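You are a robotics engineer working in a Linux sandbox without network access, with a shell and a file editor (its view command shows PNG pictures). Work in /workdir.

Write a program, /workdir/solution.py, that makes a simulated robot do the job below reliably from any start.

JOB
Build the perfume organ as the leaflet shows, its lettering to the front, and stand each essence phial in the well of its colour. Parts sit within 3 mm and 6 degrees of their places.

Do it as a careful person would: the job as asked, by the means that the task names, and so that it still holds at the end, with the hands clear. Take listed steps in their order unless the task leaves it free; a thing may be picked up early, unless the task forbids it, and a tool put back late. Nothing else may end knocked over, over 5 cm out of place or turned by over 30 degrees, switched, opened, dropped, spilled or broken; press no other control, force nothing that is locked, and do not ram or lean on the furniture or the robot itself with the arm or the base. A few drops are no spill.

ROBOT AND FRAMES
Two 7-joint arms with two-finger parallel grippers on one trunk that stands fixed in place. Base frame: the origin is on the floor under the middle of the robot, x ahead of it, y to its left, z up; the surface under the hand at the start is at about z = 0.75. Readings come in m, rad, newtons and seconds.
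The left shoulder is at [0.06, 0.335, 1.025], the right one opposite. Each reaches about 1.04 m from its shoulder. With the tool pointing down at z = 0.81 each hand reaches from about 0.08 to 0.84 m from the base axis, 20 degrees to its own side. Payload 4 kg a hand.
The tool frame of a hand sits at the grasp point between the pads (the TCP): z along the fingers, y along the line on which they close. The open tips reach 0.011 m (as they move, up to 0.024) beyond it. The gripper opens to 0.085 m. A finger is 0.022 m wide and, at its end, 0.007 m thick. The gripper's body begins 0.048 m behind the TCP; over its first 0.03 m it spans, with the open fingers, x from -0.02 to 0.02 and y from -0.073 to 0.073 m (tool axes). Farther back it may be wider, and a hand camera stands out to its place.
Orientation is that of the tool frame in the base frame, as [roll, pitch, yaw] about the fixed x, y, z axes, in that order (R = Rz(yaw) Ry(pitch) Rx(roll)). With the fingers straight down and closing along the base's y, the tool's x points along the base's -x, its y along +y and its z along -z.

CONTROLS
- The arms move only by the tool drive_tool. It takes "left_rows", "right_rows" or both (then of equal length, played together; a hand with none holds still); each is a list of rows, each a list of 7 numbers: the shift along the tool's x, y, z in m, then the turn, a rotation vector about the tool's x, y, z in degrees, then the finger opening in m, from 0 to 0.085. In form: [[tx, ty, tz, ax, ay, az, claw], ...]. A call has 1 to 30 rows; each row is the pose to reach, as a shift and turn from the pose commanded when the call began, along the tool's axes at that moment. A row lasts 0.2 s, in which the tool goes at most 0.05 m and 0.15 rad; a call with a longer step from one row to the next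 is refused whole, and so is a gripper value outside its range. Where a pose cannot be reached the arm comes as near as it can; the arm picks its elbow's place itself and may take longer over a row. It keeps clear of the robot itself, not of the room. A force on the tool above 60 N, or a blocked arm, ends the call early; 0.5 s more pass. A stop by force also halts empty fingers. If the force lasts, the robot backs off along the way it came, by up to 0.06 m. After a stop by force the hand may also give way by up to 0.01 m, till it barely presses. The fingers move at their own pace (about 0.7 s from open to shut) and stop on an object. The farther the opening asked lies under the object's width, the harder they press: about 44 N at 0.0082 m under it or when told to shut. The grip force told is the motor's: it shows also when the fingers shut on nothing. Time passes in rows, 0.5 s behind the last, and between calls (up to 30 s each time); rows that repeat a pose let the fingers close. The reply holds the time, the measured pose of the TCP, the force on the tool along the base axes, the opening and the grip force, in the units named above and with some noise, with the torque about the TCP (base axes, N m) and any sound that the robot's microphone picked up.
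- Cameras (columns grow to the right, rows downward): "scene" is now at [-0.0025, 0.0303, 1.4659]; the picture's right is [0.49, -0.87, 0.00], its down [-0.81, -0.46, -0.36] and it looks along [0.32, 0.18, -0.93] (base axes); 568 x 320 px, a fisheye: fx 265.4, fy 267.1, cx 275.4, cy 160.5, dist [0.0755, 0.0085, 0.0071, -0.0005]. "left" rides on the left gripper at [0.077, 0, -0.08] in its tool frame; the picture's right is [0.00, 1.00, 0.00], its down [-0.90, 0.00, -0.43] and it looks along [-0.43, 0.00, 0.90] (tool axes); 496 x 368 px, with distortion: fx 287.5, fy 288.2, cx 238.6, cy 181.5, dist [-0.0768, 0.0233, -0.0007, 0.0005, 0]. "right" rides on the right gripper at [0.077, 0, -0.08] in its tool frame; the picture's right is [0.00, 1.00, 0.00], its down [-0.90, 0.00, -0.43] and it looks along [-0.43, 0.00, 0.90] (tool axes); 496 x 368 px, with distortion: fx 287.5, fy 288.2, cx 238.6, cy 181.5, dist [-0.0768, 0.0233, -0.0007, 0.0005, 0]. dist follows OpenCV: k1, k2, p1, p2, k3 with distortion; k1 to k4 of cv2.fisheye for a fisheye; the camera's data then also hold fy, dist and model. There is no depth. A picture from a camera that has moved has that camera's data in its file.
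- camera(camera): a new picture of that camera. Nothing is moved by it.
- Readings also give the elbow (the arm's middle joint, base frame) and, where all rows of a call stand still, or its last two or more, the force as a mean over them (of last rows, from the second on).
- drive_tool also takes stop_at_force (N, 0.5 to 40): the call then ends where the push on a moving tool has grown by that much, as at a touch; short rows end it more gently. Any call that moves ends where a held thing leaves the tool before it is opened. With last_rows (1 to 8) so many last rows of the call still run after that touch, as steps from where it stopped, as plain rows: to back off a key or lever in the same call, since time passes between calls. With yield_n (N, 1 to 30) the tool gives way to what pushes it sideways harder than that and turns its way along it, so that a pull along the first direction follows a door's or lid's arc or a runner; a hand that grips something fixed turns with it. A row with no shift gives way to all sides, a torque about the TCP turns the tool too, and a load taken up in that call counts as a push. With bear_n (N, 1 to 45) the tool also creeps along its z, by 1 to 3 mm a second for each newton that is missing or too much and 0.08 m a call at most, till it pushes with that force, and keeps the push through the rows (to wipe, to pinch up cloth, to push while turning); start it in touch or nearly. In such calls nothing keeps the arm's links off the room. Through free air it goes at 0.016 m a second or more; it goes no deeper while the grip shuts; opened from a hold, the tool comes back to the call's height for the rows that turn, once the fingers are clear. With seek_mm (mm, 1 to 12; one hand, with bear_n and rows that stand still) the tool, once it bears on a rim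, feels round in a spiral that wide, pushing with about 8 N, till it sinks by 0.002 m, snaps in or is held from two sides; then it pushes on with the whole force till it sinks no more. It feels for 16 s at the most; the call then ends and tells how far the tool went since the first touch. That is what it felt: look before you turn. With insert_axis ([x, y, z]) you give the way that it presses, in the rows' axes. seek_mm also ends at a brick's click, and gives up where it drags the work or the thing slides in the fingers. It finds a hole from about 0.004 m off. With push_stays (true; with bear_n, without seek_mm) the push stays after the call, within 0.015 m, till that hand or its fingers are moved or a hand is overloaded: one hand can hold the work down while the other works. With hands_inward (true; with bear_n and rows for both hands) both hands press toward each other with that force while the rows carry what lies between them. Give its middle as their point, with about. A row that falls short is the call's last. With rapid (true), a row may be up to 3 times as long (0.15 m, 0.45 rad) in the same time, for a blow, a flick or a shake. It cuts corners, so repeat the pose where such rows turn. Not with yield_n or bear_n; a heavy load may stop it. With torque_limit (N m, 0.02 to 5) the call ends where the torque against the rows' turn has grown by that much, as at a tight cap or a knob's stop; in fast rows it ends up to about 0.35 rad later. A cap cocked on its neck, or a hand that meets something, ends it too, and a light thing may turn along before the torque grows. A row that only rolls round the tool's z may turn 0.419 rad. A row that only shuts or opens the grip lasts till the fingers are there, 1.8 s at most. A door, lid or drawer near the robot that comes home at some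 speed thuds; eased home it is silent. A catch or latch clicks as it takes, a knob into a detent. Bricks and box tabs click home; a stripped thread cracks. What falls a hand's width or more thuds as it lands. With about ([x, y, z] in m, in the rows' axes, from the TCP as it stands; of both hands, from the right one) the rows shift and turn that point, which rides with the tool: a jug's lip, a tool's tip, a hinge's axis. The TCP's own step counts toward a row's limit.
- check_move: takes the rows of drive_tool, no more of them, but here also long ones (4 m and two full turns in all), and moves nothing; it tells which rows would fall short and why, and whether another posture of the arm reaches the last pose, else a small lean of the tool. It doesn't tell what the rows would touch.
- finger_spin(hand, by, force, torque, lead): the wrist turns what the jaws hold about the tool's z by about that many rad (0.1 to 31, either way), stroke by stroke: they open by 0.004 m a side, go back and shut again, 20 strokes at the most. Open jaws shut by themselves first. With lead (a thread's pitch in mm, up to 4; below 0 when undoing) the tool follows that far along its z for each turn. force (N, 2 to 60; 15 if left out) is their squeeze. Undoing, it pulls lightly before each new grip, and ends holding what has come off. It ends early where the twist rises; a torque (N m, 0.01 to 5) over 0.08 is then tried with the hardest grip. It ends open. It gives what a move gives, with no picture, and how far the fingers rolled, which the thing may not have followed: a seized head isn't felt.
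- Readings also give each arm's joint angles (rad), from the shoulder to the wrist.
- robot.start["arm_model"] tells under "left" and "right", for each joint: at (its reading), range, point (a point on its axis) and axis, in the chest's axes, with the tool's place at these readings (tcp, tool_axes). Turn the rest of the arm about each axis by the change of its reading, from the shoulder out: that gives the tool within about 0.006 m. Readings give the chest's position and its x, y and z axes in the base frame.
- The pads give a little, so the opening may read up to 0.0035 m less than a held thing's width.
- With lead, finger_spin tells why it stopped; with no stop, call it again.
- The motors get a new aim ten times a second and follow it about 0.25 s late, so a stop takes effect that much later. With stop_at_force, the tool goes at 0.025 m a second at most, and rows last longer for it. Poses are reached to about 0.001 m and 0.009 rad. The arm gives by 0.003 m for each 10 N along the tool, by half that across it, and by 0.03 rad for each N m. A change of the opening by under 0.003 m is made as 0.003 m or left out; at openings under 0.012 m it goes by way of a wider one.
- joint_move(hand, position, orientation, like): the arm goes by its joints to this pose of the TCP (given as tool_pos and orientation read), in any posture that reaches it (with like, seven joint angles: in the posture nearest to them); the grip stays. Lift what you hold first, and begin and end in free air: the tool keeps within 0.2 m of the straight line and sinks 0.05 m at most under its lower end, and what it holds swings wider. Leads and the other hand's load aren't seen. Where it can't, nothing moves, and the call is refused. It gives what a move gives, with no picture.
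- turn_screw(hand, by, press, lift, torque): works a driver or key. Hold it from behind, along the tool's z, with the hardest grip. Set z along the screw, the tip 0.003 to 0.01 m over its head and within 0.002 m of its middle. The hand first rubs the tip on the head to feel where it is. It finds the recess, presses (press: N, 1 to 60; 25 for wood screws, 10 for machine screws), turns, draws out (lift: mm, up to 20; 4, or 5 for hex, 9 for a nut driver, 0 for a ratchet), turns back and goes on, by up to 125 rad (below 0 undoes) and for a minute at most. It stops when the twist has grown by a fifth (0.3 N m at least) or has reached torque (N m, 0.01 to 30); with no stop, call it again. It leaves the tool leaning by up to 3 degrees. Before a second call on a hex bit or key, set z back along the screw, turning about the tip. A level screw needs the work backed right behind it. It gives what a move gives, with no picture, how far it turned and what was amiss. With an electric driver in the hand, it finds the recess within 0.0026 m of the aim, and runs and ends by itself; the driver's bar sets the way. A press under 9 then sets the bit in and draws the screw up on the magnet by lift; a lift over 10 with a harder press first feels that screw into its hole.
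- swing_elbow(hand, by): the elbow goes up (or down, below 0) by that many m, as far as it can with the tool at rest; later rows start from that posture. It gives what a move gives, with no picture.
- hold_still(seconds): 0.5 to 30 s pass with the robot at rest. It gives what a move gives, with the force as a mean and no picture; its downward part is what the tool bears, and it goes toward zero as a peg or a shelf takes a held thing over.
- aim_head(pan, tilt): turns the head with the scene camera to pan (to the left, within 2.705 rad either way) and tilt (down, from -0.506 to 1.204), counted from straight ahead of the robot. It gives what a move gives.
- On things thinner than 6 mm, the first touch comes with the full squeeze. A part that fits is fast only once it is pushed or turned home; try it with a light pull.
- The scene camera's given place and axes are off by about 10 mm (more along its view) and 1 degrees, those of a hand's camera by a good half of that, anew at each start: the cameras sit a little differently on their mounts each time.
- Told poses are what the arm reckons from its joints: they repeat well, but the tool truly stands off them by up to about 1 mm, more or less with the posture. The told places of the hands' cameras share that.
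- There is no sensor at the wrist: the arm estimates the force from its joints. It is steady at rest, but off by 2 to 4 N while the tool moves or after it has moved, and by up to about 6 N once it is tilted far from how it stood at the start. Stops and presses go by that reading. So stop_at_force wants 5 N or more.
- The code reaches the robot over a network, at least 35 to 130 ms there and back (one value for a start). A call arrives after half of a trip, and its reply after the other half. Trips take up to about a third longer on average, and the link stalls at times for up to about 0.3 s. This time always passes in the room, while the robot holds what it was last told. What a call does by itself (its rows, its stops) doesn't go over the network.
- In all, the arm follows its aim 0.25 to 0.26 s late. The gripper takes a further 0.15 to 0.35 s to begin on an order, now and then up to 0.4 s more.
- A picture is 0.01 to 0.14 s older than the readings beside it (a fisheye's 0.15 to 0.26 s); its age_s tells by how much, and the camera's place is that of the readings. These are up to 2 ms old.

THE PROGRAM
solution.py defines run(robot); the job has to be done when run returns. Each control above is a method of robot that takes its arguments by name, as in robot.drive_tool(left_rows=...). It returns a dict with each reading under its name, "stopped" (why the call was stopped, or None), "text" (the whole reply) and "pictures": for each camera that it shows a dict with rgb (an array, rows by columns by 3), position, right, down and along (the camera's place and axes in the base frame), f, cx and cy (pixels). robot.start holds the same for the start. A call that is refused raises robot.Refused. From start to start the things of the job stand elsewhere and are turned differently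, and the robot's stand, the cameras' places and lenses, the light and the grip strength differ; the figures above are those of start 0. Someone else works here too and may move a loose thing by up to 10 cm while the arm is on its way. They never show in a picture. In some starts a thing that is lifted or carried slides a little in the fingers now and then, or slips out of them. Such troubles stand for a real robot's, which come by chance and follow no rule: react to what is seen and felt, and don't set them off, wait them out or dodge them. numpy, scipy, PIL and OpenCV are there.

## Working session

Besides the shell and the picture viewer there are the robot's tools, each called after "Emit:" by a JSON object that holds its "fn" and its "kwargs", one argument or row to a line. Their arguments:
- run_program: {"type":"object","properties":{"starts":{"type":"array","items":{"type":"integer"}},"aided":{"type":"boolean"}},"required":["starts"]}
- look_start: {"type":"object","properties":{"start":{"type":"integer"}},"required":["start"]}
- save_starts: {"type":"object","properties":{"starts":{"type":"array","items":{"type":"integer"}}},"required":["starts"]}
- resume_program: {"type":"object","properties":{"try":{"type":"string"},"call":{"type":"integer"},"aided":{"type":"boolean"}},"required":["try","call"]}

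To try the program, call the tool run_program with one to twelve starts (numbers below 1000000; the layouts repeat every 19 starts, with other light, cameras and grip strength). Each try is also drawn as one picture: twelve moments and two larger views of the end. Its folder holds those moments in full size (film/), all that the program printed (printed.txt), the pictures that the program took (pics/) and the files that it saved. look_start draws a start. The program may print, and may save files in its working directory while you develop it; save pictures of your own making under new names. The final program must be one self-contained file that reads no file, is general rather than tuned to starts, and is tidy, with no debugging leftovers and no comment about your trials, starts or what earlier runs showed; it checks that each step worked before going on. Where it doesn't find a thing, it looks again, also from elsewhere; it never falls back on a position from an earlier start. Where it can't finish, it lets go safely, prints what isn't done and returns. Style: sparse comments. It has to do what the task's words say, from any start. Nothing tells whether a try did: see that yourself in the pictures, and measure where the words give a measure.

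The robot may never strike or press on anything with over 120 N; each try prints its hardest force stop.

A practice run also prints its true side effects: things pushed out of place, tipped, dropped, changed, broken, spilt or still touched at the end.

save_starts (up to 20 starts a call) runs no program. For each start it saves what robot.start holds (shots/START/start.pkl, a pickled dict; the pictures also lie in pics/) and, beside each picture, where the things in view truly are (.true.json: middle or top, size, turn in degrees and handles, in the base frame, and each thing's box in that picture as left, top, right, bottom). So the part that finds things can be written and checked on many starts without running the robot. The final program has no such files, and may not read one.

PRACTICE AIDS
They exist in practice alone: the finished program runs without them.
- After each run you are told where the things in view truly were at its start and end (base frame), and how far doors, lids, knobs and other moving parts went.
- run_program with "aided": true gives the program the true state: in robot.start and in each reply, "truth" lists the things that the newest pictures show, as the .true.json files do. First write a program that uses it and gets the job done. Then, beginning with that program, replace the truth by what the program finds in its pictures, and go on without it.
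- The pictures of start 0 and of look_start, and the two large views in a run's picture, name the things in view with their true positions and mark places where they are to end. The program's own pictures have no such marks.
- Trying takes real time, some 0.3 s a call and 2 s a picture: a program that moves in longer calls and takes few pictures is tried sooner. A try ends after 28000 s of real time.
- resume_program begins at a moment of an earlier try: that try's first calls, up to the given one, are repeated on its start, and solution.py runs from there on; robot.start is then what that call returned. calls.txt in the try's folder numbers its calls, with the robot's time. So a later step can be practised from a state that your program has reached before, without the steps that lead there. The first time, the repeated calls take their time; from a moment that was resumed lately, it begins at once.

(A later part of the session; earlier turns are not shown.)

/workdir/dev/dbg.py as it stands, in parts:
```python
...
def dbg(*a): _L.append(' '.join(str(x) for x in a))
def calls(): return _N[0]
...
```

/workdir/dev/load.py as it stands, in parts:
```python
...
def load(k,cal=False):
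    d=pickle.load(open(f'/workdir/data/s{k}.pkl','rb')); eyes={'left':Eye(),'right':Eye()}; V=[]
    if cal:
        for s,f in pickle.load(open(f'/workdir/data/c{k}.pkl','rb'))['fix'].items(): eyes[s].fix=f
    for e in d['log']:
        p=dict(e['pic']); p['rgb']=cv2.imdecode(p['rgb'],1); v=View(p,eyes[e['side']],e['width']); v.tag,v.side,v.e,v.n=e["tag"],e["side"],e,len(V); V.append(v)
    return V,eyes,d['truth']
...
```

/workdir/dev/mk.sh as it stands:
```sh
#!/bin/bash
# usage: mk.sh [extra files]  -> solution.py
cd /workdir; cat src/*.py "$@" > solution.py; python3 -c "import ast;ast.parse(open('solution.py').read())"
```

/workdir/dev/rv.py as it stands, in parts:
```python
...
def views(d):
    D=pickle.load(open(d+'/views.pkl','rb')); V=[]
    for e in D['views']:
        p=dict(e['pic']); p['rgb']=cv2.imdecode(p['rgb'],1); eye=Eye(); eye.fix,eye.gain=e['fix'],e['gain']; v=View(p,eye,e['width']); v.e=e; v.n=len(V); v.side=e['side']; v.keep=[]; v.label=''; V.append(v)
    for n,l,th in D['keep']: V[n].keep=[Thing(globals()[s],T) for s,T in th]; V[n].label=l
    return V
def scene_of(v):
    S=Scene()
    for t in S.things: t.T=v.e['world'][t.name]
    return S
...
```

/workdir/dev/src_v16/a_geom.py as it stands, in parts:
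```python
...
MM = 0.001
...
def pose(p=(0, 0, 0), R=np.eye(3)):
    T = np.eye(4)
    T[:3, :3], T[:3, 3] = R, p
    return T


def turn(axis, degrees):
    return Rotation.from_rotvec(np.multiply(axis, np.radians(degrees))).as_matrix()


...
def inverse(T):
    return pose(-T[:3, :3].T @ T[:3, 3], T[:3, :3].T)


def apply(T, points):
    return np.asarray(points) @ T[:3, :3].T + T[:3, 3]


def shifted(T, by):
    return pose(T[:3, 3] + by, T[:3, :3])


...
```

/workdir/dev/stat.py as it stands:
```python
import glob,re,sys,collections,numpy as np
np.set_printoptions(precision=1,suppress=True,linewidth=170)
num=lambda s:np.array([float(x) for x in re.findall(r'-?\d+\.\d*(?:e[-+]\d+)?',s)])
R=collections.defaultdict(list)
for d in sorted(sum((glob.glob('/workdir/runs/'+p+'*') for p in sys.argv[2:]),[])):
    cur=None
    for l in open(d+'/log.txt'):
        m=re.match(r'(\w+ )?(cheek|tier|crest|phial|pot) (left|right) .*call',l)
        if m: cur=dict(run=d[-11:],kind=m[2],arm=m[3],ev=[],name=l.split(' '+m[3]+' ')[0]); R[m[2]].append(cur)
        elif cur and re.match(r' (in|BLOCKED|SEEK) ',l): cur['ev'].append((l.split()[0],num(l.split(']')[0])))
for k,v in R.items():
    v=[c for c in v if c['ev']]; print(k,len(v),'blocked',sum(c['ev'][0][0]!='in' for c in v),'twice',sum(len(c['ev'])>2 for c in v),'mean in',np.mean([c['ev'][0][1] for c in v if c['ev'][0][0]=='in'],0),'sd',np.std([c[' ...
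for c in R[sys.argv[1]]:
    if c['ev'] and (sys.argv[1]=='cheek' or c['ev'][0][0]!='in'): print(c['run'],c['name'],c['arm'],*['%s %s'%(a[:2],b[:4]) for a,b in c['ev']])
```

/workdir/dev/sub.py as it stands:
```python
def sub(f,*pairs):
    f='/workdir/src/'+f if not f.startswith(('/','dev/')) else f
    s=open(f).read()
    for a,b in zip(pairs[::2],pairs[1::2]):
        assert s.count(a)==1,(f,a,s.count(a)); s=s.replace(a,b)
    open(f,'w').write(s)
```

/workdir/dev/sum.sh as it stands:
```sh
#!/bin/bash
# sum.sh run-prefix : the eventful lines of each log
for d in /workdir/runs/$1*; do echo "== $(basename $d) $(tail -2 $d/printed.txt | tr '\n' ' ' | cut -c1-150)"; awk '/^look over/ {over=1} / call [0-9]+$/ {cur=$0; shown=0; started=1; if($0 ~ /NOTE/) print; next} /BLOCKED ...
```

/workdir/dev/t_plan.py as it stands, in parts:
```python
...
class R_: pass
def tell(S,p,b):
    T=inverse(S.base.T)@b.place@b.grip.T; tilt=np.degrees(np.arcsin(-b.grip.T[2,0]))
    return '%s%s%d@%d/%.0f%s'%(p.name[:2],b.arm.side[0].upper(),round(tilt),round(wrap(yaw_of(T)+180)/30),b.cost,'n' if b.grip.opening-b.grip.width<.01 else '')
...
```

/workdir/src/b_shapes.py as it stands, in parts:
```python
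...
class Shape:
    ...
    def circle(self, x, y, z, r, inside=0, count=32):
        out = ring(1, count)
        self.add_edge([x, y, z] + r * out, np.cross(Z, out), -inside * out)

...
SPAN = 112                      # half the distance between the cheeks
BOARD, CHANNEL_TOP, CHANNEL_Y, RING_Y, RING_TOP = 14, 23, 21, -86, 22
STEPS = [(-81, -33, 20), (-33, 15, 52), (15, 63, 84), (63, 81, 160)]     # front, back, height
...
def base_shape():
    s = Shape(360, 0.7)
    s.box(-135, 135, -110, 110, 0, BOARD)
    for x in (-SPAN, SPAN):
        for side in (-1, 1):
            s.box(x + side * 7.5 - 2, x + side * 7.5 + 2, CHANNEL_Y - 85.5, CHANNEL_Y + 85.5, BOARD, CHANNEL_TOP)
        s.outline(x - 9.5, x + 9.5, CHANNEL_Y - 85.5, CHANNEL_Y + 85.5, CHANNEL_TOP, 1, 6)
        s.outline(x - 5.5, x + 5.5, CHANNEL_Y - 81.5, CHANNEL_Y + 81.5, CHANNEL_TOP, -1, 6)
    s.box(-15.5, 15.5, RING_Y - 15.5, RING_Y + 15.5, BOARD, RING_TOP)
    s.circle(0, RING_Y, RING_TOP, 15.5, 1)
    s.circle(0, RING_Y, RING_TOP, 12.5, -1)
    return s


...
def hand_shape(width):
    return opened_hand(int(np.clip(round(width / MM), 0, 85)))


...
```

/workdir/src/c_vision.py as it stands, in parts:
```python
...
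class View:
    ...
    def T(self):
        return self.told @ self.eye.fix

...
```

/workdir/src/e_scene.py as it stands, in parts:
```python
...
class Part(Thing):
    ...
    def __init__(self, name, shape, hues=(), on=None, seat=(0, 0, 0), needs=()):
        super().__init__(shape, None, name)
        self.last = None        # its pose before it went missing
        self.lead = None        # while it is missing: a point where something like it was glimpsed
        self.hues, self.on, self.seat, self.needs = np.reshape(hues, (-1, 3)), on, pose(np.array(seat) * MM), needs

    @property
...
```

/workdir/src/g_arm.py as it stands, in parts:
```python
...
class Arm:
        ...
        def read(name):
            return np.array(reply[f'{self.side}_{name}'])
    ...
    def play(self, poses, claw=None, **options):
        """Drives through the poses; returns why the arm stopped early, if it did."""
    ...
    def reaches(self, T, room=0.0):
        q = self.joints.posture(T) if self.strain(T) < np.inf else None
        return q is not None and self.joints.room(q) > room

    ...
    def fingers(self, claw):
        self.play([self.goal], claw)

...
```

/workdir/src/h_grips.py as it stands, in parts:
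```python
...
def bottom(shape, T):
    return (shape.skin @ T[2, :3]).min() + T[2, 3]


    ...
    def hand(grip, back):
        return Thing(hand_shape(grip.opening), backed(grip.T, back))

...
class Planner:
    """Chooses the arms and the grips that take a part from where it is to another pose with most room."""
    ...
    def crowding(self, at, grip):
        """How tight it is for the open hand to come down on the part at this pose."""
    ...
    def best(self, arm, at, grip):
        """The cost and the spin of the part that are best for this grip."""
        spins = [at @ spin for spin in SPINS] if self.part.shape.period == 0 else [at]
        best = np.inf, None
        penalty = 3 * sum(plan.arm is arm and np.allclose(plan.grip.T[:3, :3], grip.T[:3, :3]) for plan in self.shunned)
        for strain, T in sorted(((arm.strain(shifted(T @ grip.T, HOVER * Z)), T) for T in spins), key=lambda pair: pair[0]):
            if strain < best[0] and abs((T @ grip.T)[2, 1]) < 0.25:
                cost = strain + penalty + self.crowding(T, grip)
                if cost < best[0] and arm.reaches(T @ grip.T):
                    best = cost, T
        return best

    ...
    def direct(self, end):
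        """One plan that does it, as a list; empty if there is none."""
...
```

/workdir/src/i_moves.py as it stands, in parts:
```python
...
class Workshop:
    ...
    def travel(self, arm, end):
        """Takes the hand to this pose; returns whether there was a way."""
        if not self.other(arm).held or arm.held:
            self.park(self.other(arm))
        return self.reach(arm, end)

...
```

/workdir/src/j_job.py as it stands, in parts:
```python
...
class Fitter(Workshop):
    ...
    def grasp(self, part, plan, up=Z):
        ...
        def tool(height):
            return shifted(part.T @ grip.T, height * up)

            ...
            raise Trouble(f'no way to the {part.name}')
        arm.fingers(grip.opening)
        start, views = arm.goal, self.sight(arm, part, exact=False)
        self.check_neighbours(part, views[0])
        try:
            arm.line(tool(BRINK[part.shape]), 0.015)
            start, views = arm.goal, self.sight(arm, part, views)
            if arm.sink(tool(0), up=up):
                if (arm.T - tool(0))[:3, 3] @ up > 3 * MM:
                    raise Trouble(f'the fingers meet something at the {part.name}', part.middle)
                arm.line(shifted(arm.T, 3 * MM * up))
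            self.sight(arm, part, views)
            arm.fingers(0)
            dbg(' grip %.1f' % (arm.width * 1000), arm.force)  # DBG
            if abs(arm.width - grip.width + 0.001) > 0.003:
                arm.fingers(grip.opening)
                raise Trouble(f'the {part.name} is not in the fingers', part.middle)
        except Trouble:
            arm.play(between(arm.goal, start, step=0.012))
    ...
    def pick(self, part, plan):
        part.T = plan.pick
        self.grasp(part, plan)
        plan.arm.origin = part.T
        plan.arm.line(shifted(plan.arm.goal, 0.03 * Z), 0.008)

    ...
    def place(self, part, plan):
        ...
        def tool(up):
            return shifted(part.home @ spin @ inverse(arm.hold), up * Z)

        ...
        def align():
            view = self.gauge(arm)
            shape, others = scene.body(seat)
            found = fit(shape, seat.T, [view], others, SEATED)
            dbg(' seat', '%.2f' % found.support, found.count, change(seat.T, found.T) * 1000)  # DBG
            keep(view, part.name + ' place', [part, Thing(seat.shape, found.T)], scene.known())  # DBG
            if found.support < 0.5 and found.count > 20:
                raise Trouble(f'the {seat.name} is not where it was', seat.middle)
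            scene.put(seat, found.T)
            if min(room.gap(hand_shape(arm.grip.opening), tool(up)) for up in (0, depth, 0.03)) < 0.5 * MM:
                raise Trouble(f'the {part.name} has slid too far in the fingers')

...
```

```bash
cd /workdir && cp -r src dev/src_v17 && python3 - <<'EOF'
exec(open('/workdir/dev/sub.py').read())
sub('b_shapes.py', "= 14, 23, 21, -86, 22", "= 14, 23, 21, -87, 21.8",
 "s.circle(0, RING_Y, RING_TOP, 15.5, 1)", "s.circle(0, RING_Y, RING_TOP, 15.8, 1)",
 "s.circle(0, RING_Y, RING_TOP, 12.5, -1)", "s.circle(0, RING_Y, RING_TOP, 12.65, -1)")
sub('j_job.py', "if found.support < 0.5 and found.count > 20:", "if found.support < 0.42 and found.count > 20:",
"""                if (arm.T - tool(0))[:3, 3] @ up > 3 * MM:
""","""                if (arm.T - tool(0))[:3, 3] @ up > 3 * MM:
                    part.snag = apply(arm.T, arm.hand.shape.corners)[:, 2].min()
""",
"""        plan.arm.origin = part.T
""","""        plan.arm.origin, part.snag = part.T, 0.0
""")
sub('e_scene.py', """was glimpsed
""", """was glimpsed
        self.snag = 0.0         # the height at which the finger tips have met something beside it
""")
sub('h_grips.py', """                cost = strain + penalty + self.crowding(T, grip)
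""", """                snagged = not grip.sunk and apply(T @ grip.T, hand_shape(grip.opening).corners)[:, 2].min() < self.part.snag
                cost = strain + penalty + 6 * snagged + self.crowding(T, grip)
""")
EOF
cat dev/t_plan.py
```

```text
exec(open('dev/load.py').read())
class R_: pass
def tell(S,p,b):
    T=inverse(S.base.T)@b.place@b.grip.T; tilt=np.degrees(np.arcsin(-b.grip.T[2,0]))
    return '%s%s%d@%d/%.0f%s'%(p.name[:2],b.arm.side[0].upper(),round(tilt),round(wrap(yaw_of(T)+180)/30),b.cost,'n' if b.grip.opening-b.grip.width<.01 else '')
if __name__=='__main__':
  for k in [int(a) for a in sys.argv[1:]] or STARTS:
    S=world(k); rb=R_(); rb.start=pickle.load(open(f'shots/{k%19}/start.pkl','rb')); arms=[Arm(rb,'right'),Arm(rb,'left')]; o=[]; t0=time.time()
    for p in S.parts:
        if p.T is None: o.append(p.name+':?'); p.T=p.home; continue
        P=Planner(S,arms,p); b=P.direct(p.home) or P.handed(p.home)
        o.append('+'.join(tell(S,p,x) for x in b) if b else p.name.upper()+':NONE')
        if len(b)>1: print(b[0].place, [x.grip.T[:3,3] for x in b])
        p.T=p.home
    print(k,'%.0fs'%(time.time()-t0),*o,flush=True)
```

```bash
cd /workdir && python3 - <<'EOF'
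exec(open('/workdir/dev/sub.py').read())
sub('j_job.py', "part.snag = apply(arm.T, arm.hand.shape.corners)[:, 2].min()", "part.snag = bottom(arm.hand.shape, arm.T) + 2 * MM")
sub('h_grips.py', "apply(T @ grip.T, hand_shape(grip.opening).corners)[:, 2].min() < self.part.snag", "bottom(hand_shape(grip.opening), T @ grip.T) < self.part.snag")
EOF
cat > /tmp/t.py <<'EOF'
exec(open('/workdir/dev/rv.py').read().split("if __name__")[0])
exec(open('/workdir/dev/t_plan.py').read().split("if __name__")[0].split('\n',1)[1])
V=views('runs/022_start29'); S=scene_of(V[52]); rb=R_(); rb.start=pickle.load(open('shots/10/start.pkl','rb')); arms=[Arm(rb,'right'),Arm(rb,'left')]
C=pickle.load(open('runs/022_start29/views.pkl','rb'))['calls']
for c in C:
    if c[0] in (156,157,158,177,178,197,198,217,218,219): print(c[0],c[1],str(c[3])[:30],c[4][:3])
p=[p for p in S.parts if p.name=='cream tier'][0]
for snag in (0,0.757,0.762):
    p.snag=snag; b=Planner(S,arms,p).direct(p.home)[0]; print(snag,tell(S,p,b),b.grip.sunk,bottom(hand_shape(b.grip.opening),p.T@b.grip.T))
EOF
python3 /tmp/t.py
```

```text
156 camera None [None, None, None]
157 drive_tool stopped in row 8 (left hand):  [[0.3286, 0.2107, 0.7779], 0.0584, [1.9, 0.4, 1.4]]
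158 drive_tool None [[0.3269, 0.2114, 0.7968], 0.0581, [0.1, -0.6, 0.4]]
177 camera None [None, None, None]
178 drive_tool stopped in row 8 (left hand):  [[0.3284, 0.2116, 0.7783], 0.0581, [0.6, -0.8, 1.8]]
197 camera None [None, None, None]
198 drive_tool stopped in row 8 (left hand):  [[0.3275, 0.2152, 0.7806], 0.0581, [-0.5, -0.2, 1.8]]
217 camera None [None, None, None]
218 drive_tool None [[0.3284, 0.2084, 0.7797], 0.0584, [-0.1, 0.5, 7.7]]
219 camera None [None, None, None]
0 crL0@-6/2 False 0.7555401249966532
0.757 crL0@-6/3 False 0.7580401249822398
0.762 crL0@3/6 True 0.759329859687311
```

```bash
cd /workdir && dev/mk.sh dev/dbg.py
```

```text
(no output)
```

Emit:
{"fn": "run_program", "kwargs": {
  "starts": [57,58,59,60,62,68]
}}

```text
start 57: the program ran to its end; ended at 910 s after 501 calls; force stops 0; side effects: none; picture: runs/023_start57/film.png
truly, at the start (base frame, m): organ base middle [0.388, 0.1, 0.77], turned -90.0 degrees; stepped cheek middle [0.476, -0.218, 0.845], turned -180.0 degrees; stepped cheek middle [0.528, -0.218, 0.845], turned -180.0 degrees; green tier middle [0.379, 0.39, 0.767], turned -90.0 degrees; brown essence phial middle [0.361, -0.272, 0.788], turned -69.0 degrees; black essence phial middle [0.303, -0.213, 0.788], turned -134.0 degrees; teal essence phial middle [0.419, -0.154, 0.788], turned -43.0 degrees; grey essence phial middle [0.361, -0.095, 0.788], turned -108.0 degrees; pink tier middle [0.455, 0.39, 0.767], turned -90.0 degrees; red essence phial middle [0.303, -0.095, 0.788], turned -160.0 degrees; purple essence phial middle [0.419, -0.272, 0.788], turned -17.0 degrees; pink essence phial middle [0.361, -0.154, 0.788], turned -95.0 degrees; blue essence phial middle [0.313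, -0.26, 0.788], turned 116.0 degrees; cream tier middle [0.239, 0.363, 0.764], turned -91.0 degrees; yellow essence phial middle [0.419, -0.213, 0.788], turned -30.0 degrees; green essence phial middle [0.361, -0.213, 0.788], turned -82.0 degrees
truly, at the end (base frame, m): organ base middle [0.388, 0.1, 0.77], turned -90.0 degrees; stepped cheek middle [0.409, -0.012, 0.859], turned -90.0 degrees; stepped cheek middle [0.409, 0.212, 0.859], turned -90.0 degrees; green tier middle [0.351, 0.1, 0.801], turned -90.0 degrees; brown essence phial middle [0.351, 0.175, 0.826], turned 81.0 degrees; black essence phial middle [0.35, 0.125, 0.826], turned 13.0 degrees; teal essence phial middle [0.351, 0.076, 0.826], turned 81.0 degrees; grey essence phial middle [0.351, 0.025, 0.826], turned 16.0 degrees; pink tier middle [0.4, 0.1, 0.833], turned -91.0 degrees; red essence phial middle [0.401, 0.175, 0.858], turned 45.0 degrees; purple essence phial middle [0.4, 0.125, 0.858], turned 129.0 degrees; pink essence phial middle [0.4, 0.075, 0.858], turned 54.0 degrees; blue essence phial middle [0.399, 0.025, 0.858], turned -30.0 degrees; cream tier middle [0.448, 0.099, 0.865], turned -90.0 degrees; yellow essence phial middle [0.448, 0.174, 0.89], turned 61.0 degrees; green essence phial middle [0.448, 0.124, 0.89], turned 71.0 degrees
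the green tier is not where it was
The perfume organ is built and filled.
calls 501 sim 909.5 pics 156 real 842

start 58: the program ran to its end; ended at 902 s after 513 calls; force stops 0; side effects: none; picture: runs/023_start58/film.png
truly, at the start (base frame, m): organ base middle [0.469, -0.009, 0.77], turned 83.0 degrees; stepped cheek middle [0.506, -0.324, 0.845], turned 180.0 degrees; stepped cheek middle [0.558, -0.324, 0.845], turned 180.0 degrees; green tier middle [0.41, 0.284, 0.767], turned -90.0 degrees; brown essence phial middle [0.391, -0.378, 0.788], turned -69.0 degrees; black essence phial middle [0.333, -0.319, 0.788], turned -134.0 degrees; teal essence phial middle [0.449, -0.26, 0.788], turned -43.0 degrees; grey essence phial middle [0.4, -0.208, 0.788], turned 139.0 degrees; pink tier middle [0.486, 0.284, 0.767], turned -90.0 degrees; red essence phial middle [0.333, -0.201, 0.788], turned -160.0 degrees; purple essence phial middle [0.449, -0.378, 0.788], turned -17.0 degrees; pink essence phial middle [0.391, -0.26, 0.788], turned -95.0 degrees; blue essence phial middle [0.333, -0.378, 0.788], turned -121.0 degrees; cream tier middle [0.334, 0.284, 0.767], turned -90.0 degrees; yellow essence phial middle [0.452, -0.306, 0.788], turned 68.0 degrees; green essence phial middle [0.391, -0.319, 0.788], turned -82.0 degrees
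truly, at the end (base frame, m): organ base middle [0.469, -0.009, 0.77], turned 83.0 degrees; stepped cheek middle [0.435, -0.118, 0.859], turned 83.0 degrees; stepped cheek middle [0.461, 0.105, 0.859], turned 83.0 degrees; green tier middle [0.505, -0.013, 0.801], turned 83.0 degrees; brown essence phial middle [0.497, -0.088, 0.826], turned -106.0 degrees; black essence phial middle [0.503, -0.038, 0.826], turned -171.0 degrees; teal essence phial middle [0.509, 0.012, 0.826], turned -74.0 degrees; grey essence phial middle [0.514, 0.061, 0.826], turned 68.0 degrees; pink tier middle [0.458, -0.007, 0.833], turned 83.0 degrees; cream tier middle [0.41, -0.002, 0.865], turned 84.0 degrees; name crest middle [0.377, 0.002, 0.956], turned 83.0 degrees; strip holder middle [0.555, -0.019, 0.805], turned 64.0 degrees
the purple phial slipped out of the fingers
the strip pot slipped out of the fingers
The perfume organ is built and filled.
calls 513 sim 902.4 pics 166 real 858

start 59: the program ran to its end; ended at 1057 s after 543 calls; force stops 0; side effects: none; picture: runs/023_start59/film.png
truly, at the start (base frame, m): organ base middle [0.388, 0.052, 0.77], turned -89.0 degrees; stepped cheek middle [0.482, -0.264, 0.845], turned -179.0 degrees; stepped cheek middle [0.534, -0.263, 0.845], turned -179.0 degrees; green tier middle [0.373, 0.342, 0.767], turned -89.0 degrees; brown essence phial middle [0.371, -0.33, 0.788], turned 118.0 degrees; black essence phial middle [0.309, -0.262, 0.788], turned -133.0 degrees; teal essence phial middle [0.424, -0.201, 0.788], turned -42.0 degrees; grey essence phial middle [0.374, -0.141, 0.788], turned -133.0 degrees; pink tier middle [0.449, 0.344, 0.767], turned -89.0 degrees; red essence phial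 middle [0.307, -0.144, 0.788], turned -159.0 degrees; purple essence phial middle [0.427, -0.319, 0.788], turned -16.0 degrees; pink essence phial middle [0.366, -0.202, 0.788], turned -94.0 degrees; blue essence phial middle [0.311, -0.321, 0.788], turned -120.0 degrees; cream tier middle [0.237, 0.344, 0.765], turned 84.0 degrees; yellow essence phial middle [0.425, -0.26, 0.788], turned -29.0 degrees; green essence phial middle [0.367, -0.261, 0.788], turned -81.0 degrees
truly, at the end (base frame, m): organ base middle [0.388, 0.052, 0.77], turned -89.0 degrees; stepped cheek middle [0.407, 0.165, 0.859], turned -89.0 degrees; stepped cheek middle [0.412, -0.059, 0.859], turned -89.0 degrees; green tier middle [0.352, 0.051, 0.801], turned -89.0 degrees; brown essence phial middle [0.35, 0.126, 0.826], turned -120.0 degrees; black essence phial middle [0.352, 0.076, 0.826], turned 17.0 degrees; teal essence phial middle [0.352, 0.026, 0.826], turned 75.0 degrees; grey essence phial middle [0.353, -0.024, 0.826], turned 76.0 degrees; pink tier middle [0.401, 0.052, 0.833], turned -89.0 degrees; red essence phial middle [0.4, 0.127, 0.858], turned 50.0 degrees; purple essence phial middle [0.4, 0.077, 0.858], turned 104.0 degrees; pink essence phial middle [0.401, 0.027, 0.858], turned 52.0 degrees; blue essence phial middle [0.402, -0.023, 0.858], turned 31.0 degrees; cream tier middle [0.449, 0.053, 0.865], turned -89.0 degrees; yellow essence phial middle [0.447, 0.128, 0.89], turned 122.0 degrees; green essence phial middle [0.449, 0.078, 0.89], turned 72.0 degrees
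the right cheek slipped out of the fingers
the right arm stopped: stopped in row 3 (right hand): the held thing left the tool; the commanded pose is now the measured one
the orange phial slipped out of the fingers
The perfume organ is built and filled.
calls 543 sim 1056.5 pics 166 real 940

start 60: the program ran to its end; ended at 890 s after 479 calls; force stops 0; side effects: none; picture: runs/023_start60/film.png
truly, at the start (base frame, m): organ base middle [0.574, 0.036, 0.77], turned -2.0 degrees; stepped cheek middle [0.619, -0.277, 0.845], turned 180.0 degrees; stepped cheek middle [0.671, -0.277, 0.845], turned 180.0 degrees; green tier middle [0.524, 0.331, 0.767], turned -90.0 degrees; brown essence phial middle [0.504, -0.331, 0.788], turned -69.0 degrees; black essence phial middle [0.446, -0.272, 0.788], turned -134.0 degrees; teal essence phial middle [0.563, -0.213, 0.788], turned -43.0 degrees; grey essence phial middle [0.505, -0.154, 0.788], turned -108.0 degrees; pink tier middle [0.6, 0.331, 0.767], turned -90.0 degrees; red essence phial middle [0.447, -0.154, 0.788], turned -160.0 degrees; purple essence phial middle [0.562, -0.331, 0.788], turned -17.0 degrees; pink essence phial middle [0.505, -0.213, 0.788], turned -95.0 degrees; blue essence phial middle [0.446, -0.331, 0.788], turned -121.0 degrees; cream tier middle [0.448, 0.331, 0.767], turned -90.0 degrees; yellow essence phial middle [0.578, -0.288, 0.788], turned -81.0 degrees; green essence phial middle [0.504, -0.272, 0.788], turned -82.0 degrees
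truly, at the end (base frame, m): organ base middle [0.574, 0.036, 0.77], turned -2.0 degrees; stepped cheek middle [0.463, 0.061, 0.859], turned -2.0 degrees; stepped cheek middle [0.687, 0.052, 0.859], turned -2.0 degrees; green tier middle [0.573, 0.0, 0.801], turned -2.0 degrees; brown essence phial middle [0.498, 0.003, 0.826], turned 168.0 degrees; black essence phial middle [0.548, 0.001, 0.826], turned 104.0 degrees; teal essence phial middle [0.598, -0.001, 0.826], turned 13.0 degrees; grey essence phial middle [0.649, -0.002, 0.826], turned -48.0 degrees; pink tier middle [0.576, 0.048, 0.833], turned -2.0 degrees; red essence phial middle [0.502, 0.05, 0.858], turned 138.0 degrees; purple essence phial middle [0.551, 0.049, 0.858], turned 41.0 degrees; pink essence phial middle [0.601, 0.047, 0.858], turned -39.0 degrees; blue essence phial middle [0.65, 0.046, 0.858], turned -93.0 degrees; cream tier middle [0.577, 0.095, 0.865], turned -2.0 degrees; yellow essence phial middle [0.503, 0.098, 0.89], turned 131.0 degrees; green essence phial middle [0.552, 0.096, 0.89], turned 155.0 degrees
The perfume organ is built and filled.
calls 479 sim 889.8 pics 148 real 825

start 62: the program ran to its end; ended at 898 s after 485 calls; force stops 0; side effects: none; picture: runs/023_start62/film.png
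truly, at the start (base frame, m): organ base middle [0.488, 0.1, 0.77], turned -90.0 degrees; stepped cheek middle [0.576, -0.218, 0.845], turned -180.0 degrees; stepped cheek middle [0.628, -0.218, 0.845], turned -180.0 degrees; green tier middle [0.479, 0.39, 0.767], turned -90.0 degrees; brown essence phial middle [0.461, -0.272, 0.788], turned -69.0 degrees; black essence phial middle [0.393, -0.203, 0.788], turned -111.0 degrees; teal essence phial middle [0.519, -0.154, 0.788], turned -43.0 degrees; grey essence phial middle [0.461, -0.095, 0.788], turned -108.0 degrees; pink tier middle [0.555, 0.39, 0.767], turned -90.0 degrees; red essence phial middle [0.403, -0.095, 0.788], turned -160.0 degrees; purple essence phial middle [0.519, -0.272, 0.788], turned -17.0 degrees; pink essence phial middle [0.461, -0.154, 0.788], turned -95.0 degrees; blue essence phial middle [0.403, -0.272, 0.788], turned -121.0 degrees; cream tier middle [0.403, 0.39, 0.767], turned -90.0 degrees; yellow essence phial middle [0.519, -0.213, 0.788], turned -30.0 degrees; green essence phial middle [0.461, -0.213, 0.788], turned -82.0 degrees
truly, at the end (base frame, m): organ base middle [0.488, 0.1, 0.77], turned -90.0 degrees; stepped cheek middle [0.51, -0.012, 0.859], turned -90.0 degrees; stepped cheek middle [0.509, 0.212, 0.859], turned -90.0 degrees; green tier middle [0.452, 0.1, 0.801], turned -90.0 degrees; brown essence phial middle [0.452, 0.175, 0.826], turned -99.0 degrees; black essence phial middle [0.453, 0.125, 0.826], turned -164.0 degrees; teal essence phial middle [0.452, 0.075, 0.826], turned 83.0 degrees; grey essence phial middle [0.453, 0.025, 0.826], turned 127.0 degrees; pink tier middle [0.501, 0.1, 0.833], turned -90.0 degrees; red essence phial middle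 [0.5, 0.175, 0.858], turned 75.0 degrees; purple essence phial middle [0.501, 0.125, 0.858], turned -48.0 degrees; pink essence phial middle [0.501, 0.075, 0.858], turned -124.0 degrees; blue essence phial middle [0.501, 0.025, 0.858], turned 29.0 degrees; cream tier middle [0.549, 0.1, 0.865], turned -90.0 degrees; yellow essence phial middle [0.548, 0.175, 0.89], turned 61.0 degrees; green essence phial middle [0.548, 0.125, 0.89], turned 10.0 degrees
The perfume organ is built and filled.
calls 485 sim 897.7 pics 148 real 811

start 68: the program ran to its end; ended at 857 s after 489 calls; force stops 0; side effects: none; picture: runs/023_start68/film.png
truly, at the start (base frame, m): organ base middle [0.408, 0.011, 0.77], turned 175.0 degrees; stepped cheek middle [0.526, -0.318, 0.845], turned 180.0 degrees; stepped cheek middle [0.578, -0.318, 0.845], turned 180.0 degrees; green tier middle [0.429, 0.29, 0.767], turned -90.0 degrees; brown essence phial middle [0.399, -0.389, 0.788], turned 4.0 degrees; black essence phial middle [0.335, -0.313, 0.788], turned -164.0 degrees; teal essence phial middle [0.469, -0.254, 0.788], turned -43.0 degrees; grey essence phial middle [0.411, -0.195, 0.788], turned -108.0 degrees; pink tier middle [0.505, 0.29, 0.767], turned -90.0 degrees; red essence phial middle [0.353, -0.195, 0.788], turned -160.0 degrees; purple essence phial middle [0.466, -0.383, 0.788], turned 88.0 degrees; pink essence phial middle [0.411, -0.254, 0.788], turned -95.0 degrees; blue essence phial middle [0.353, -0.372, 0.788], turned -121.0 degrees; cream tier middle [0.353, 0.29, 0.767], turned -90.0 degrees; yellow essence phial middle [0.463, -0.332, 0.788], turned -162.0 degrees; green essence phial middle [0.411, -0.313, 0.788],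 turned -82.0 degrees
truly, at the end (base frame, m): organ base middle [0.408, 0.011, 0.77], turned 175.0 degrees; stepped cheek middle [0.518, -0.02, 0.859], turned 175.0 degrees; stepped cheek middle [0.295, 0.0, 0.859], turned 175.0 degrees; green tier middle [0.411, 0.048, 0.801], turned 175.0 degrees; brown essence phial middle [0.486, 0.04, 0.826], turned 59.0 degrees; black essence phial middle [0.436, 0.046, 0.826], turned -106.0 degrees; teal essence phial middle [0.387, 0.051, 0.826], turned 8.0 degrees; grey essence phial middle [0.336, 0.055, 0.826], turned -50.0 degrees; pink tier middle [0.407, 0.0, 0.833], turned 175.0 degrees; red essence phial middle [0.482, -0.007, 0.858], turned -100.0 degrees; purple essence phial middle [0.433, -0.002, 0.858], turned 142.0 degrees; pink essence phial middle [0.382, 0.002, 0.858], turned -38.0 degrees; blue essence phial middle [0.332, 0.007, 0.858], turned -36.0 degrees; cream tier middle [0.403, -0.049, 0.865], turned 175.0 degrees; yellow essence phial middle [0.477, -0.056, 0.89], turned -137.0 degrees; green essence phial middle [0.427, -0.051, 0.89], turned -22.0 degrees
the pink tier is not where it was
The perfume organ is built and filled.
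calls 489 sim 857.3 pics 156 real 767
```

```bash
cd /workdir && dev/sum.sh 023 140 30; python3 dev/stat.py cheek 023; python3 dev/stat.py pot 023 | tail -3; ls runs/023_start58 runs/023_start58/film
```

```text
== 023_start57 The perfume organ is built and filled. calls 501 sim 909.5 pics 156 real 842 
green tier left 1.3 call 101
TROUBLE 109 ('the green tier is not where it was',) None
  found green tier 0.98 hue 0.2 lean 0 [320.2 375.5 759.3]
== 023_start58 The perfume organ is built and filled. calls 513 sim 902.4 pics 166 real 858 
left cheek right 1.8 call 75
 BLOCKED [ 0.4 -0.5  7.5 -4.5 -3.6 -2.7] [ 0.  -1.4 -1.3] stopped in row 10 
 SEEK [  0.7   1.4   1.9 -11.6   4.3   9.9] [ 1.1 -2.1  3. ] None
green tier left 1.5 call 114
 SLID 43 0.99 0.97 140 [ 0.3  0.1  5.5  0.   0.6 -0.8]
cream tier left 1.5 call 158
 SLID 55 1.00 0.99 137 [ 0.1  0.1  3.5  0.   2.2 -1. ]
purple phial right 1.4 call 295
TROUBLE 304 ('the purple phial slipped out of the fingers',) stopped in row 4 (right hand): the held thing left the tool; the commanded pose
  found purple phial 0.89 hue 0.1 lean 0 [ 447.6 -378.5  759.1]
strip pot right 1.9 call 449
  SOUND 459 ['heard: thud']
TROUBLE 459 ('the strip pot slipped out of the fingers',) stopped in row 7 (right hand): the held thing left the tool; the commanded pose is
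  found strip pot 0.87 hue 0.3 lean 0 [ 612.6 -280.3  750.8]
strip pot right 1.9 call 473
 BLOCKED [-0.3 -0.   7.2 -5.6  8.7 -3.2] [-0.9 -0.7 -0.3] stopped in row 10 
 SEEK [ 1.3  0.5  0.5 -9.6 21.7 -6.2] [ 1.7 -0.3 -0.3] stopped in row 3 (right hand): it sank and bears again, or i
== 023_start59 The perfume organ is built and filled. calls 543 sim 1056.5 pics 166 real 940 
left cheek right 2.2 call 73
 BLOCKED [ 0.1  1.3  4.2 -2.9 -2.6 -1.1] [ 2.6 -0.4  0.2] stopped in row 13 
 SEEK [ 0.1  3.1  0.8 -4.9  0.2 24.5] [-7.7 -0.2  5. ] None
right cheek right 2.0 call 93
TROUBLE 102 ('the right cheek slipped out of the fingers',) stopped in row 4 (right hand): the held thing left the tool; the commanded pose 
TROUBLE 103 ('the right arm stopped: stopped in row 3 (right hand): the held thing left the tool; the commanded pose is now the measured one
 sweep for right cheek [ 0.5 -0.3  0.8]
  found right cheek 0.77 hue 0.0 lean 0 [ 534.  -261.3  758.3]
right cheek right 2.0 call 115
 BLOCKED [-0.   0.8  7.3  4.7 -2.1  1.8] [0.1 0.6 0.9] stopped in row 9 (
 SEEK [ 0.2  1.7 -0.5  1.7 -5.  11.1] [-1.3  0.5  0.9] stopped in row 3 (right hand): it sank and bears again, or i
orange phial right 2.1 call 283
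TROUBLE 298 ('the orange phial slipped out of the fingers',) stopped in row 4 (right hand): the held thing left the tool; the commanded pose
  found orange phial 0.88 hue 0.3 lean 0 [ 422.7 -138.6  758.4]
== 023_start60 The perfume organ is built and filled. calls 479 sim 889.8 pics 148 real 825 
green tier left 1.5 call 117
 SLID 43 1.00 1.00 124 [ 0.1  0.1  2.7 -0.   1.8 -0.6]
grey phial right 3.2 call 422
 SLID 134 0.97 0.98 37 [ -1.1   0.1   2.3   0.  -16.6   0. ]
== 023_start62 The perfume organ is built and filled. calls 485 sim 897.7 pics 148 real 811 
== 023_start68 The perfume organ is built and filled. calls 489 sim 857.3 pics 156 real 767 
pink tier left 3.6 call 135
TROUBLE 141 ('the pink tier is not where it was',) None
  found pink tier 1.00 hue 0.1 lean 0 [427.2 297.6 759.3]
grey phial right 1.4 call 436
 SLID 141 0.94 0.91 83 [ 1.  -0.   1.8  0.  -1.4  0. ]
cheek 12 blocked 3 twice 0 mean in [ 0.   0.2  0.6 -0.6 -0.5 -0.6] sd [0.2 0.3 0.6 3.8 3.1 3.3]
tier 18 blocked 0 twice 0 mean in [ 0.2  0.2  0.5  1.  -1.3  1.1] sd [0.3 0.5 0.3 2.7 2.3 3.5]
crest 6 blocked 0 twice 0 mean in [ 0.1  0.1 -0.7  2.3  0.9 -0.3] sd [0.3 0.3 0.5 3.4 2.7 1.8]
phial 72 blocked 0 twice 0 mean in [-0.   0.  -0.7  0.7 -0.3 -0.1] sd [0.4 0.3 0.4 3.9 2.9 3.4]
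pot 6 blocked 1 twice 0 mean in [ 0.4  0.  -0.1  1.2  0.4 -0.2] sd [0.3 0.1 0.4 3.2 3.  3.1]
023_start57 left cheek right in [-0.2  0.1  0.8 -5.4]
023_start57 right cheek right in [ 0.1  0.4  0.7 -4. ]
023_start58 left cheek right BL [ 0.4 -0.5  7.5 -4.5] SE [  0.7   1.4   1.9 -11.6]
023_start58 right cheek right in [0.1 0.5 0.6 0.7]
023_start59 left cheek right BL [ 0.1  1.3  4.2 -2.9] SE [ 0.1  3.1  0.8 -4.9]
023_start59 right cheek right BL [-0.   0.8  7.3  4.7] SE [ 0.2  1.7 -0.5  1.7]
023_start60 left cheek right in [ 0.  -0.1  1.1  1.8]
023_start60 right cheek right in [-0.2  0.7 -1.2  8.2]
023_start62 left cheek right in [ 0.2 -0.2  1.  -0.3]
023_start62 right cheek right in [ 0.3  0.2  0.8 -2.2]
023_start68 left cheek right in [-0.2 -0.   0.6 -1.4]
023_start68 right cheek right in [ 0.   0.4  0.7 -2.6]
phial 72 blocked 0 twice 0 mean in [-0.   0.  -0.7  0.7 -0.3 -0.1] sd [0.4 0.3 0.4 3.9 2.9 3.4]
pot 6 blocked 1 twice 0 mean in [ 0.4  0.  -0.1  1.2  0.4 -0.2] sd [0.3 0.1 0.4 3.2 3.  3.1]
023_start58 strip pot right BL [-0.3 -0.   7.2 -5.6] SE [ 1.3  0.5  0.5 -9.6]
runs/023_start58:
calls.txt
film
film.png
log.txt
pics
printed.txt
solution.py
views.pkl

runs/023_start58/film:
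00_0s.png
01_31s.png
02_62s.png
03_103s.png
04_169s.png
05_224s.png
06_282s.png
07_357s.png
08_444s.png
09_612s.png
10_760s.png
11_902s.png
```

View /workdir/runs/023_start58/film.png

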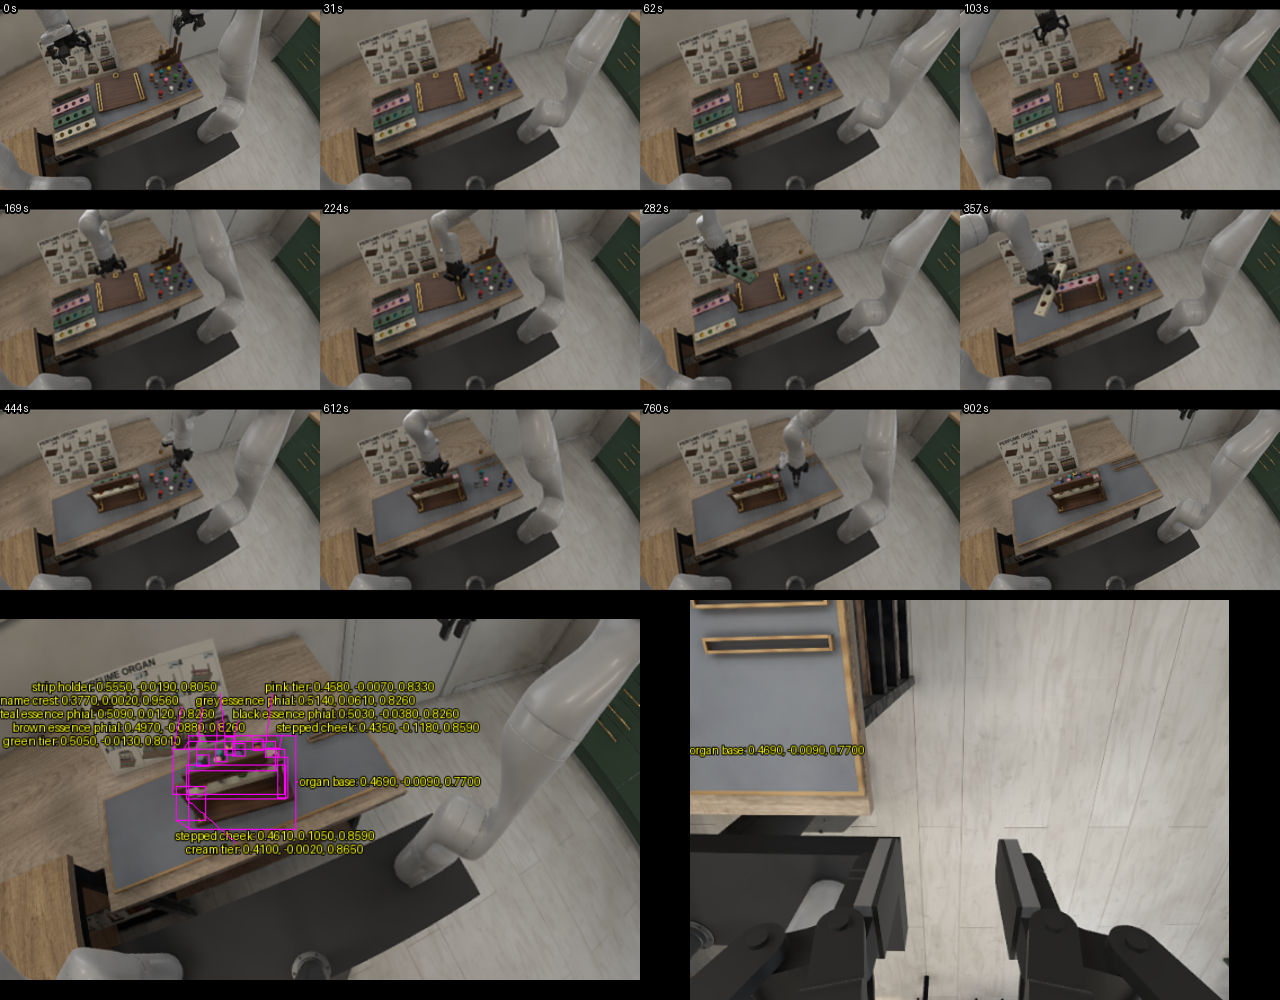

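```bash
cd /workdir && sed -n '/^left cheek right/,/^green tier/p' runs/023_start59/log.txt | cut -c1-200; python3 - <<'EOF'
import pickle
C=pickle.load(open('runs/023_start59/views.pkl','rb'))['calls']
for c in C:
    if 98<=c[0]<=112: print(c[0],c[1],c[2],str(c[3])[:70],c[4][3:])
EOF
```

```text
left cheek right 2.2 call 73
  confirm left cheek [28] 0.85 0.81 162 hue 0.0 [ 0.8  0.9  0.   0.1 -1.1 -4.8]
    nb right cheek 28 0.84 140
    nb yellow phial 28 0.82 112
    nb green phial 28 0.87 84
    nb purple phial 28 0.82 84
    nb brown phial 28 0.80 86
  confirm left cheek [29] 0.82 0.66 136 hue 0.0 [-0.3 -0.2 -0.4  0.4 -0.4 -0.5]
  confirm left cheek [30] 0.79 0.60 122 hue 0.6 [ 0.3  0.  -0.6  0.3 -0.7 -1.3]
 grip 10.0 [-0.6  1.   1.5]
 hand 31 0.85 0.56 75 [-0.1  0.1 -0.   0.   0.   0.1]
 seat 1.00 6 [-0.   0.1 -0.  -0.  -0.  -0.1]
 hand 32 0.90 0.62 76 [-0.  -0.1  0.5 -0.4 -2.   0.4]
 seat 0.95 6 [-0.   0.2 -0.  -0.  -0.  -0. ]
 BLOCKED [ 0.1  1.3  4.2 -2.9 -2.6 -1.1] [ 2.6 -0.4  0.2] stopped in row 13 
 SEEK [ 0.1  3.1  0.8 -4.9  0.2 24.5] [-7.7 -0.2  5. ] None
  confirm left cheek [33] 0.87 0.73 173 hue 0.0 [ 0.4 -0.1  0.1  1.6  1.8 11.3]
right cheek right 2.0 call 93
  confirm right cheek [34] 0.86 0.66 162 hue 0.0 [ 0.3  1.   0.1 -0.   0.8 -4. ]
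    nb yellow phial 34 0.95 84
    nb purple phial 34 0.92 86
  confirm right cheek [35] 0.91 0.76 134 hue 0.0 [ 0.3 -0.3  0.  -0.7  0.4 -1.5]
  confirm right cheek [36] 0.88 0.64 122 hue 0.7 [ 0.1 -0.2 -0.5 -0.2  0.4  0.9]
 grip 10.0 [-0.2  0.1  0.3]
TROUBLE 102 ('the right cheek slipped out of the fingers',) stopped in row 4 (right hand): the held thing left the tool; the commanded pose is now the measured one
TROUBLE 103 ('the right arm stopped: stopped in row 3 (right hand): the held thing left the tool; the commanded pose is now the measured one',) stopped in row 3 (right hand): the held thing left the t
 sweep for right cheek [ 0.5 -0.3  0.8]
  confirm yellow phial [37, 38, 39, 40, 41, 42] 0.88 0.86 370 hue 0.2 [ 0.2  1.1 -0.2 -1.   1.  -0. ]
  confirm green phial [37, 38, 39, 40, 41, 42] 0.87 0.84 320 hue 0.4 [ 0.4  0.9 -0.4 -1.7  2.8  0. ]
  confirm white phial [37, 38, 39, 40, 41, 42] 0.87 0.84 269 hue 0.1 [ 0.4  0.8 -0.2 -0.1  1.1 -0. ]
  confirm orange phial [37, 38, 39, 40, 41, 42] 0.85 0.83 490 hue 0.2 [ 0.3  0.8  0.5  3.3  3.9 -0.3]
  confirm red phial [37, 38, 39, 40, 41, 42] 0.92 0.86 236 hue 0.0 [ 0.3  0.4 -0.   0.1  2.2 -0. ]
  confirm purple phial [37, 38, 39, 40, 41, 42] 0.85 0.83 346 hue 0.0 [ 0.2  1.1  0.2 -2.6  0.7  0. ]
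  confirm pink phial [37, 38, 39, 40, 41, 42] 0.83 0.82 406 hue 0.0 [ 0.3  0.8 -0.3  0.9  1.9 -0. ]
  confirm blue phial [37, 38, 39, 40, 41, 42] 0.92 0.91 345 hue 0.0 [ 0.7  0.7  0.4 -2.4  3.1 -0. ]
  confirm brown phial [37, 38, 39, 40, 41, 42] 0.81 0.78 417 hue 0.1 [ 0.2  0.8 -0.4 -2.7  2.1 -0. ]
  confirm black phial [37, 38, 39, 40, 41, 42] 0.81 0.76 299 hue 0.1 [ 0.1  0.9 -0.7 -1.   4.4  0. ]
  confirm teal phial [37, 38, 39, 40, 41, 42] 0.82 0.79 418 hue 0.4 [ 0.3  0.8 -0.  -0.1  1.6  0.1]
  confirm grey phial [37, 38, 39, 40, 41, 42] 0.76 0.72 409 hue 0.0 [ 0.7  0.3  1.1  2.2  2.5 -0.1]
  confirm strip pot [37, 38, 39, 40, 41, 42] 0.82 0.78 132 hue 0.1 [ 0.5  0.3  0.4  0.2 -0.  -0. ]
   refit | 0.15 0.10 357 [-0.4  1.8 -1.5  2.2  0.4 -0.8] | 0.29 0.11 393 [ -1.5  -2.   -8.4  -0.2 135.5   2.7]
  found right cheek 0.77 hue 0.0 lean 0 [ 534.  -261.3  758.3]
right cheek right 2.0 call 115
  confirm right cheek [43] 0.88 0.75 164 hue 0.0 [ 0.1 -0.4 -0.1  0.3 -0.8  3. ]
    nb yellow phial 43 0.93 84
    nb purple phial 43 0.92 86
  confirm right cheek [44] 0.90 0.72 134 hue 0.1 [ 0.5 -0.1 -0.3 -0.   0.4 -4.3]
   refit | 0.84 0.44 123 [-0.1  0.1 -0.6 -1.2  0.6 -0.3] | 0.82 0.51 129 [  0.3  -1.8   0.4 -47.5  -5.2  -0.2]
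  confirm right cheek [45] 0.84 0.44 123 hue 0.6 [ 0.1 -0.1 -0.6  1.2 -0.6 -0.3]
 grip 10.0 [0.2 0.8 1. ]
   refit | 0.73 0.57 75 [-0.  -0.2  0.6 -1.8 -0.   0. ] | 0.75 0.22 80 [ -0.2   1.3  -2.  -16.9   0.8  -0.2]
 hand 46 0.73 0.57 75 [-0.1  0.  -0.5  0.   1.8 -0. ]
 seat 1.00 3 [-0.   0.1 -0.  -0.  -0.  -0. ]
 hand 47 0.85 0.54 75 [ 0.  -0.1  0.  -0.2  0.3  0. ]
 seat 1.00 6 [-0.  0.  0. -0.  0. -0.]
 BLOCKED [-0.   0.8  7.3  4.7 -2.1  1.8] [0.1 0.6 0.9] stopped in row 9 (
 SEEK [ 0.2  1.7 -0.5  1.7 -5.  11.1] [-1.3  0.5  0.9] stopped in row 3 (right hand): it sank and bears again, or i
  confirm right cheek [48] 0.92 0.72 164 hue 0.0 [ 1.1 -0.2 -0.2  0.7  1.   0.7]
green tier left 1.3 call 136
98 camera None None [None, None, None]
99 drive_tool 236.1 None [[0.5351, -0.2886, 0.8442], 0.0241, [-0.4, 0.2, -0.1]]
100 camera None None [None, None, None]
101 drive_tool 237.5 None [[0.5351, -0.2886, 0.8444], 0.01, [-0.2, 0.1, 0.3]]
102 drive_tool 239.1 stopped in row 4 (right hand): the held thing left the tool; the comma [[0.5352, -0.2881, 0.875], 0.0, [0.0, 0.3, 0.4]]
103 drive_tool 240.2 stopped in row 3 (right hand): the held thing left the tool; the comma [[0.5349, -0.2894, 0.9429], 0.0, [-1.3, -1.2, -1.0]]
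104 drive_tool 243.9 None [[0.433, -0.248, 1.0059], 0.0, [0.4, -0.2, -0.6]]
105 camera None None [None, None, None]
106 drive_tool 246.7 None [[0.4641, -0.2165, 1.0063], 0.0, [-0.7, -0.5, -0.8]]
107 camera None None [None, None, None]
108 drive_tool 249.0 None [[0.4996, -0.2165, 1.0059], 0.0, [0.7, 0.8, -1.1]]
109 camera None None [None, None, None]
110 drive_tool 251.7 None [[0.5301, -0.2476, 1.006], 0.0, [-1.7, 0.1, -0.6]]
111 camera None None [None, None, None]
112 drive_tool 254.1 None [[0.5303, -0.2834, 1.0058], 0.0, [0.2, 2.2, -2.1]]
```

```bash
cd /workdir && python3 - <<'EOF'
import pickle,glob,re
for d in sorted(glob.glob('runs/0*')):
    try: L=open(d+'/log.txt').read().split('\n'); C={c[0]:c for c in pickle.load(open(d+'/views.pkl','rb'))['calls']}
    except Exception as e: continue
    for i,l in enumerate(L):
        m=re.match(r"TROUBLE (\d+) \('the (.*) slipped",l)
        if m:
            n=int(m[1]); f=[x for x in L[i:i+90] if x.startswith('  found '+m[2])][:1]
            k=0 if '(left' in l else 3
            print(d[5:],m[2],C[n][4][k],re.findall(r'row \d+',l),f)
EOF
grep -n "crest\|^yellow" runs/023_start62/log.txt | grep call
```

```text
015_start21 pink tier [0.4, 0.0535, 0.8745] ['row 6'] []
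022_start28 crest [0.5743, 0.263, 0.9644] ['row 5'] ['  found crest 0.82 hue 0.3 lean 0 [573.3 290.3 758. ]']
023_start58 purple phial [0.4494, -0.3785, 0.8567] ['row 4'] ['  found purple phial 0.89 hue 0.1 lean 0 [ 447.6 -378.5  759.1]']
023_start58 strip pot [0.598, -0.2144, 0.897] ['row 7'] ['  found strip pot 0.87 hue 0.3 lean 0 [ 612.6 -280.3  750.8]']
023_start59 right cheek [0.5352, -0.2881, 0.875] ['row 4'] ['  found right cheek 0.77 hue 0.0 lean 0 [ 534.  -261.3  758.3]']
023_start59 orange phial [0.4237, -0.1427, 0.8552] ['row 4'] ['  found orange phial 0.88 hue 0.3 lean 0 [ 422.7 -138.6  758.4]']
92:crest left 2.0 call 168
103:yellow phial left 3.8 call 187
```

```bash
cd /workdir && cat > dev/drop.py <<'EOF'

_pick=Fitter.pick
def _drop(self,part,plan):
    _pick(self,part,plan)
    if part.name in DROPS:
        where,off,tilt=DROPS.pop(part.name); arm=plan.arm
        P=(shifted(part.T,np.array(off)) if where=='here' else pose(apply(self.scene.base.T,off),part.T[:3,:3]))
        P=pose(P[:3,3],Rotation.from_rotvec(arm.T[:3,1]*np.radians(tilt)).as_matrix()@P[:3,:3]); T=P@inverse(arm.hold)
        if where!='here' and not arm.reaches(T):
            T=min((pose(P[:3,3],turn(Z,a)@P[:3,:3])@inverse(arm.hold) for a in range(0,360,30)),key=arm.strain)
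        ok=self.travel(arm,T); dbg('NOTE drop',part.name,ok,T[:3,3]*1000,'call',calls())
        arm.fingers(arm.grip.opening); arm.play([arm.goal]*4); arm.fingers(0)
Fitter.pick=_drop
EOF
cat > /tmp/d1.py <<'EOF'
DROPS={'yellow phial':('here',(0,0,0.07),35),'green phial':('base',(0.06,-0.085,0.13),30),'white phial':('base',(-0.03,0.0,0.2),10),'strip pot':('here',(0,0,0.07),40)}
EOF
dev/mk.sh dev/dbg.py /tmp/d1.py dev/drop.py
```

```text
(no output)
```

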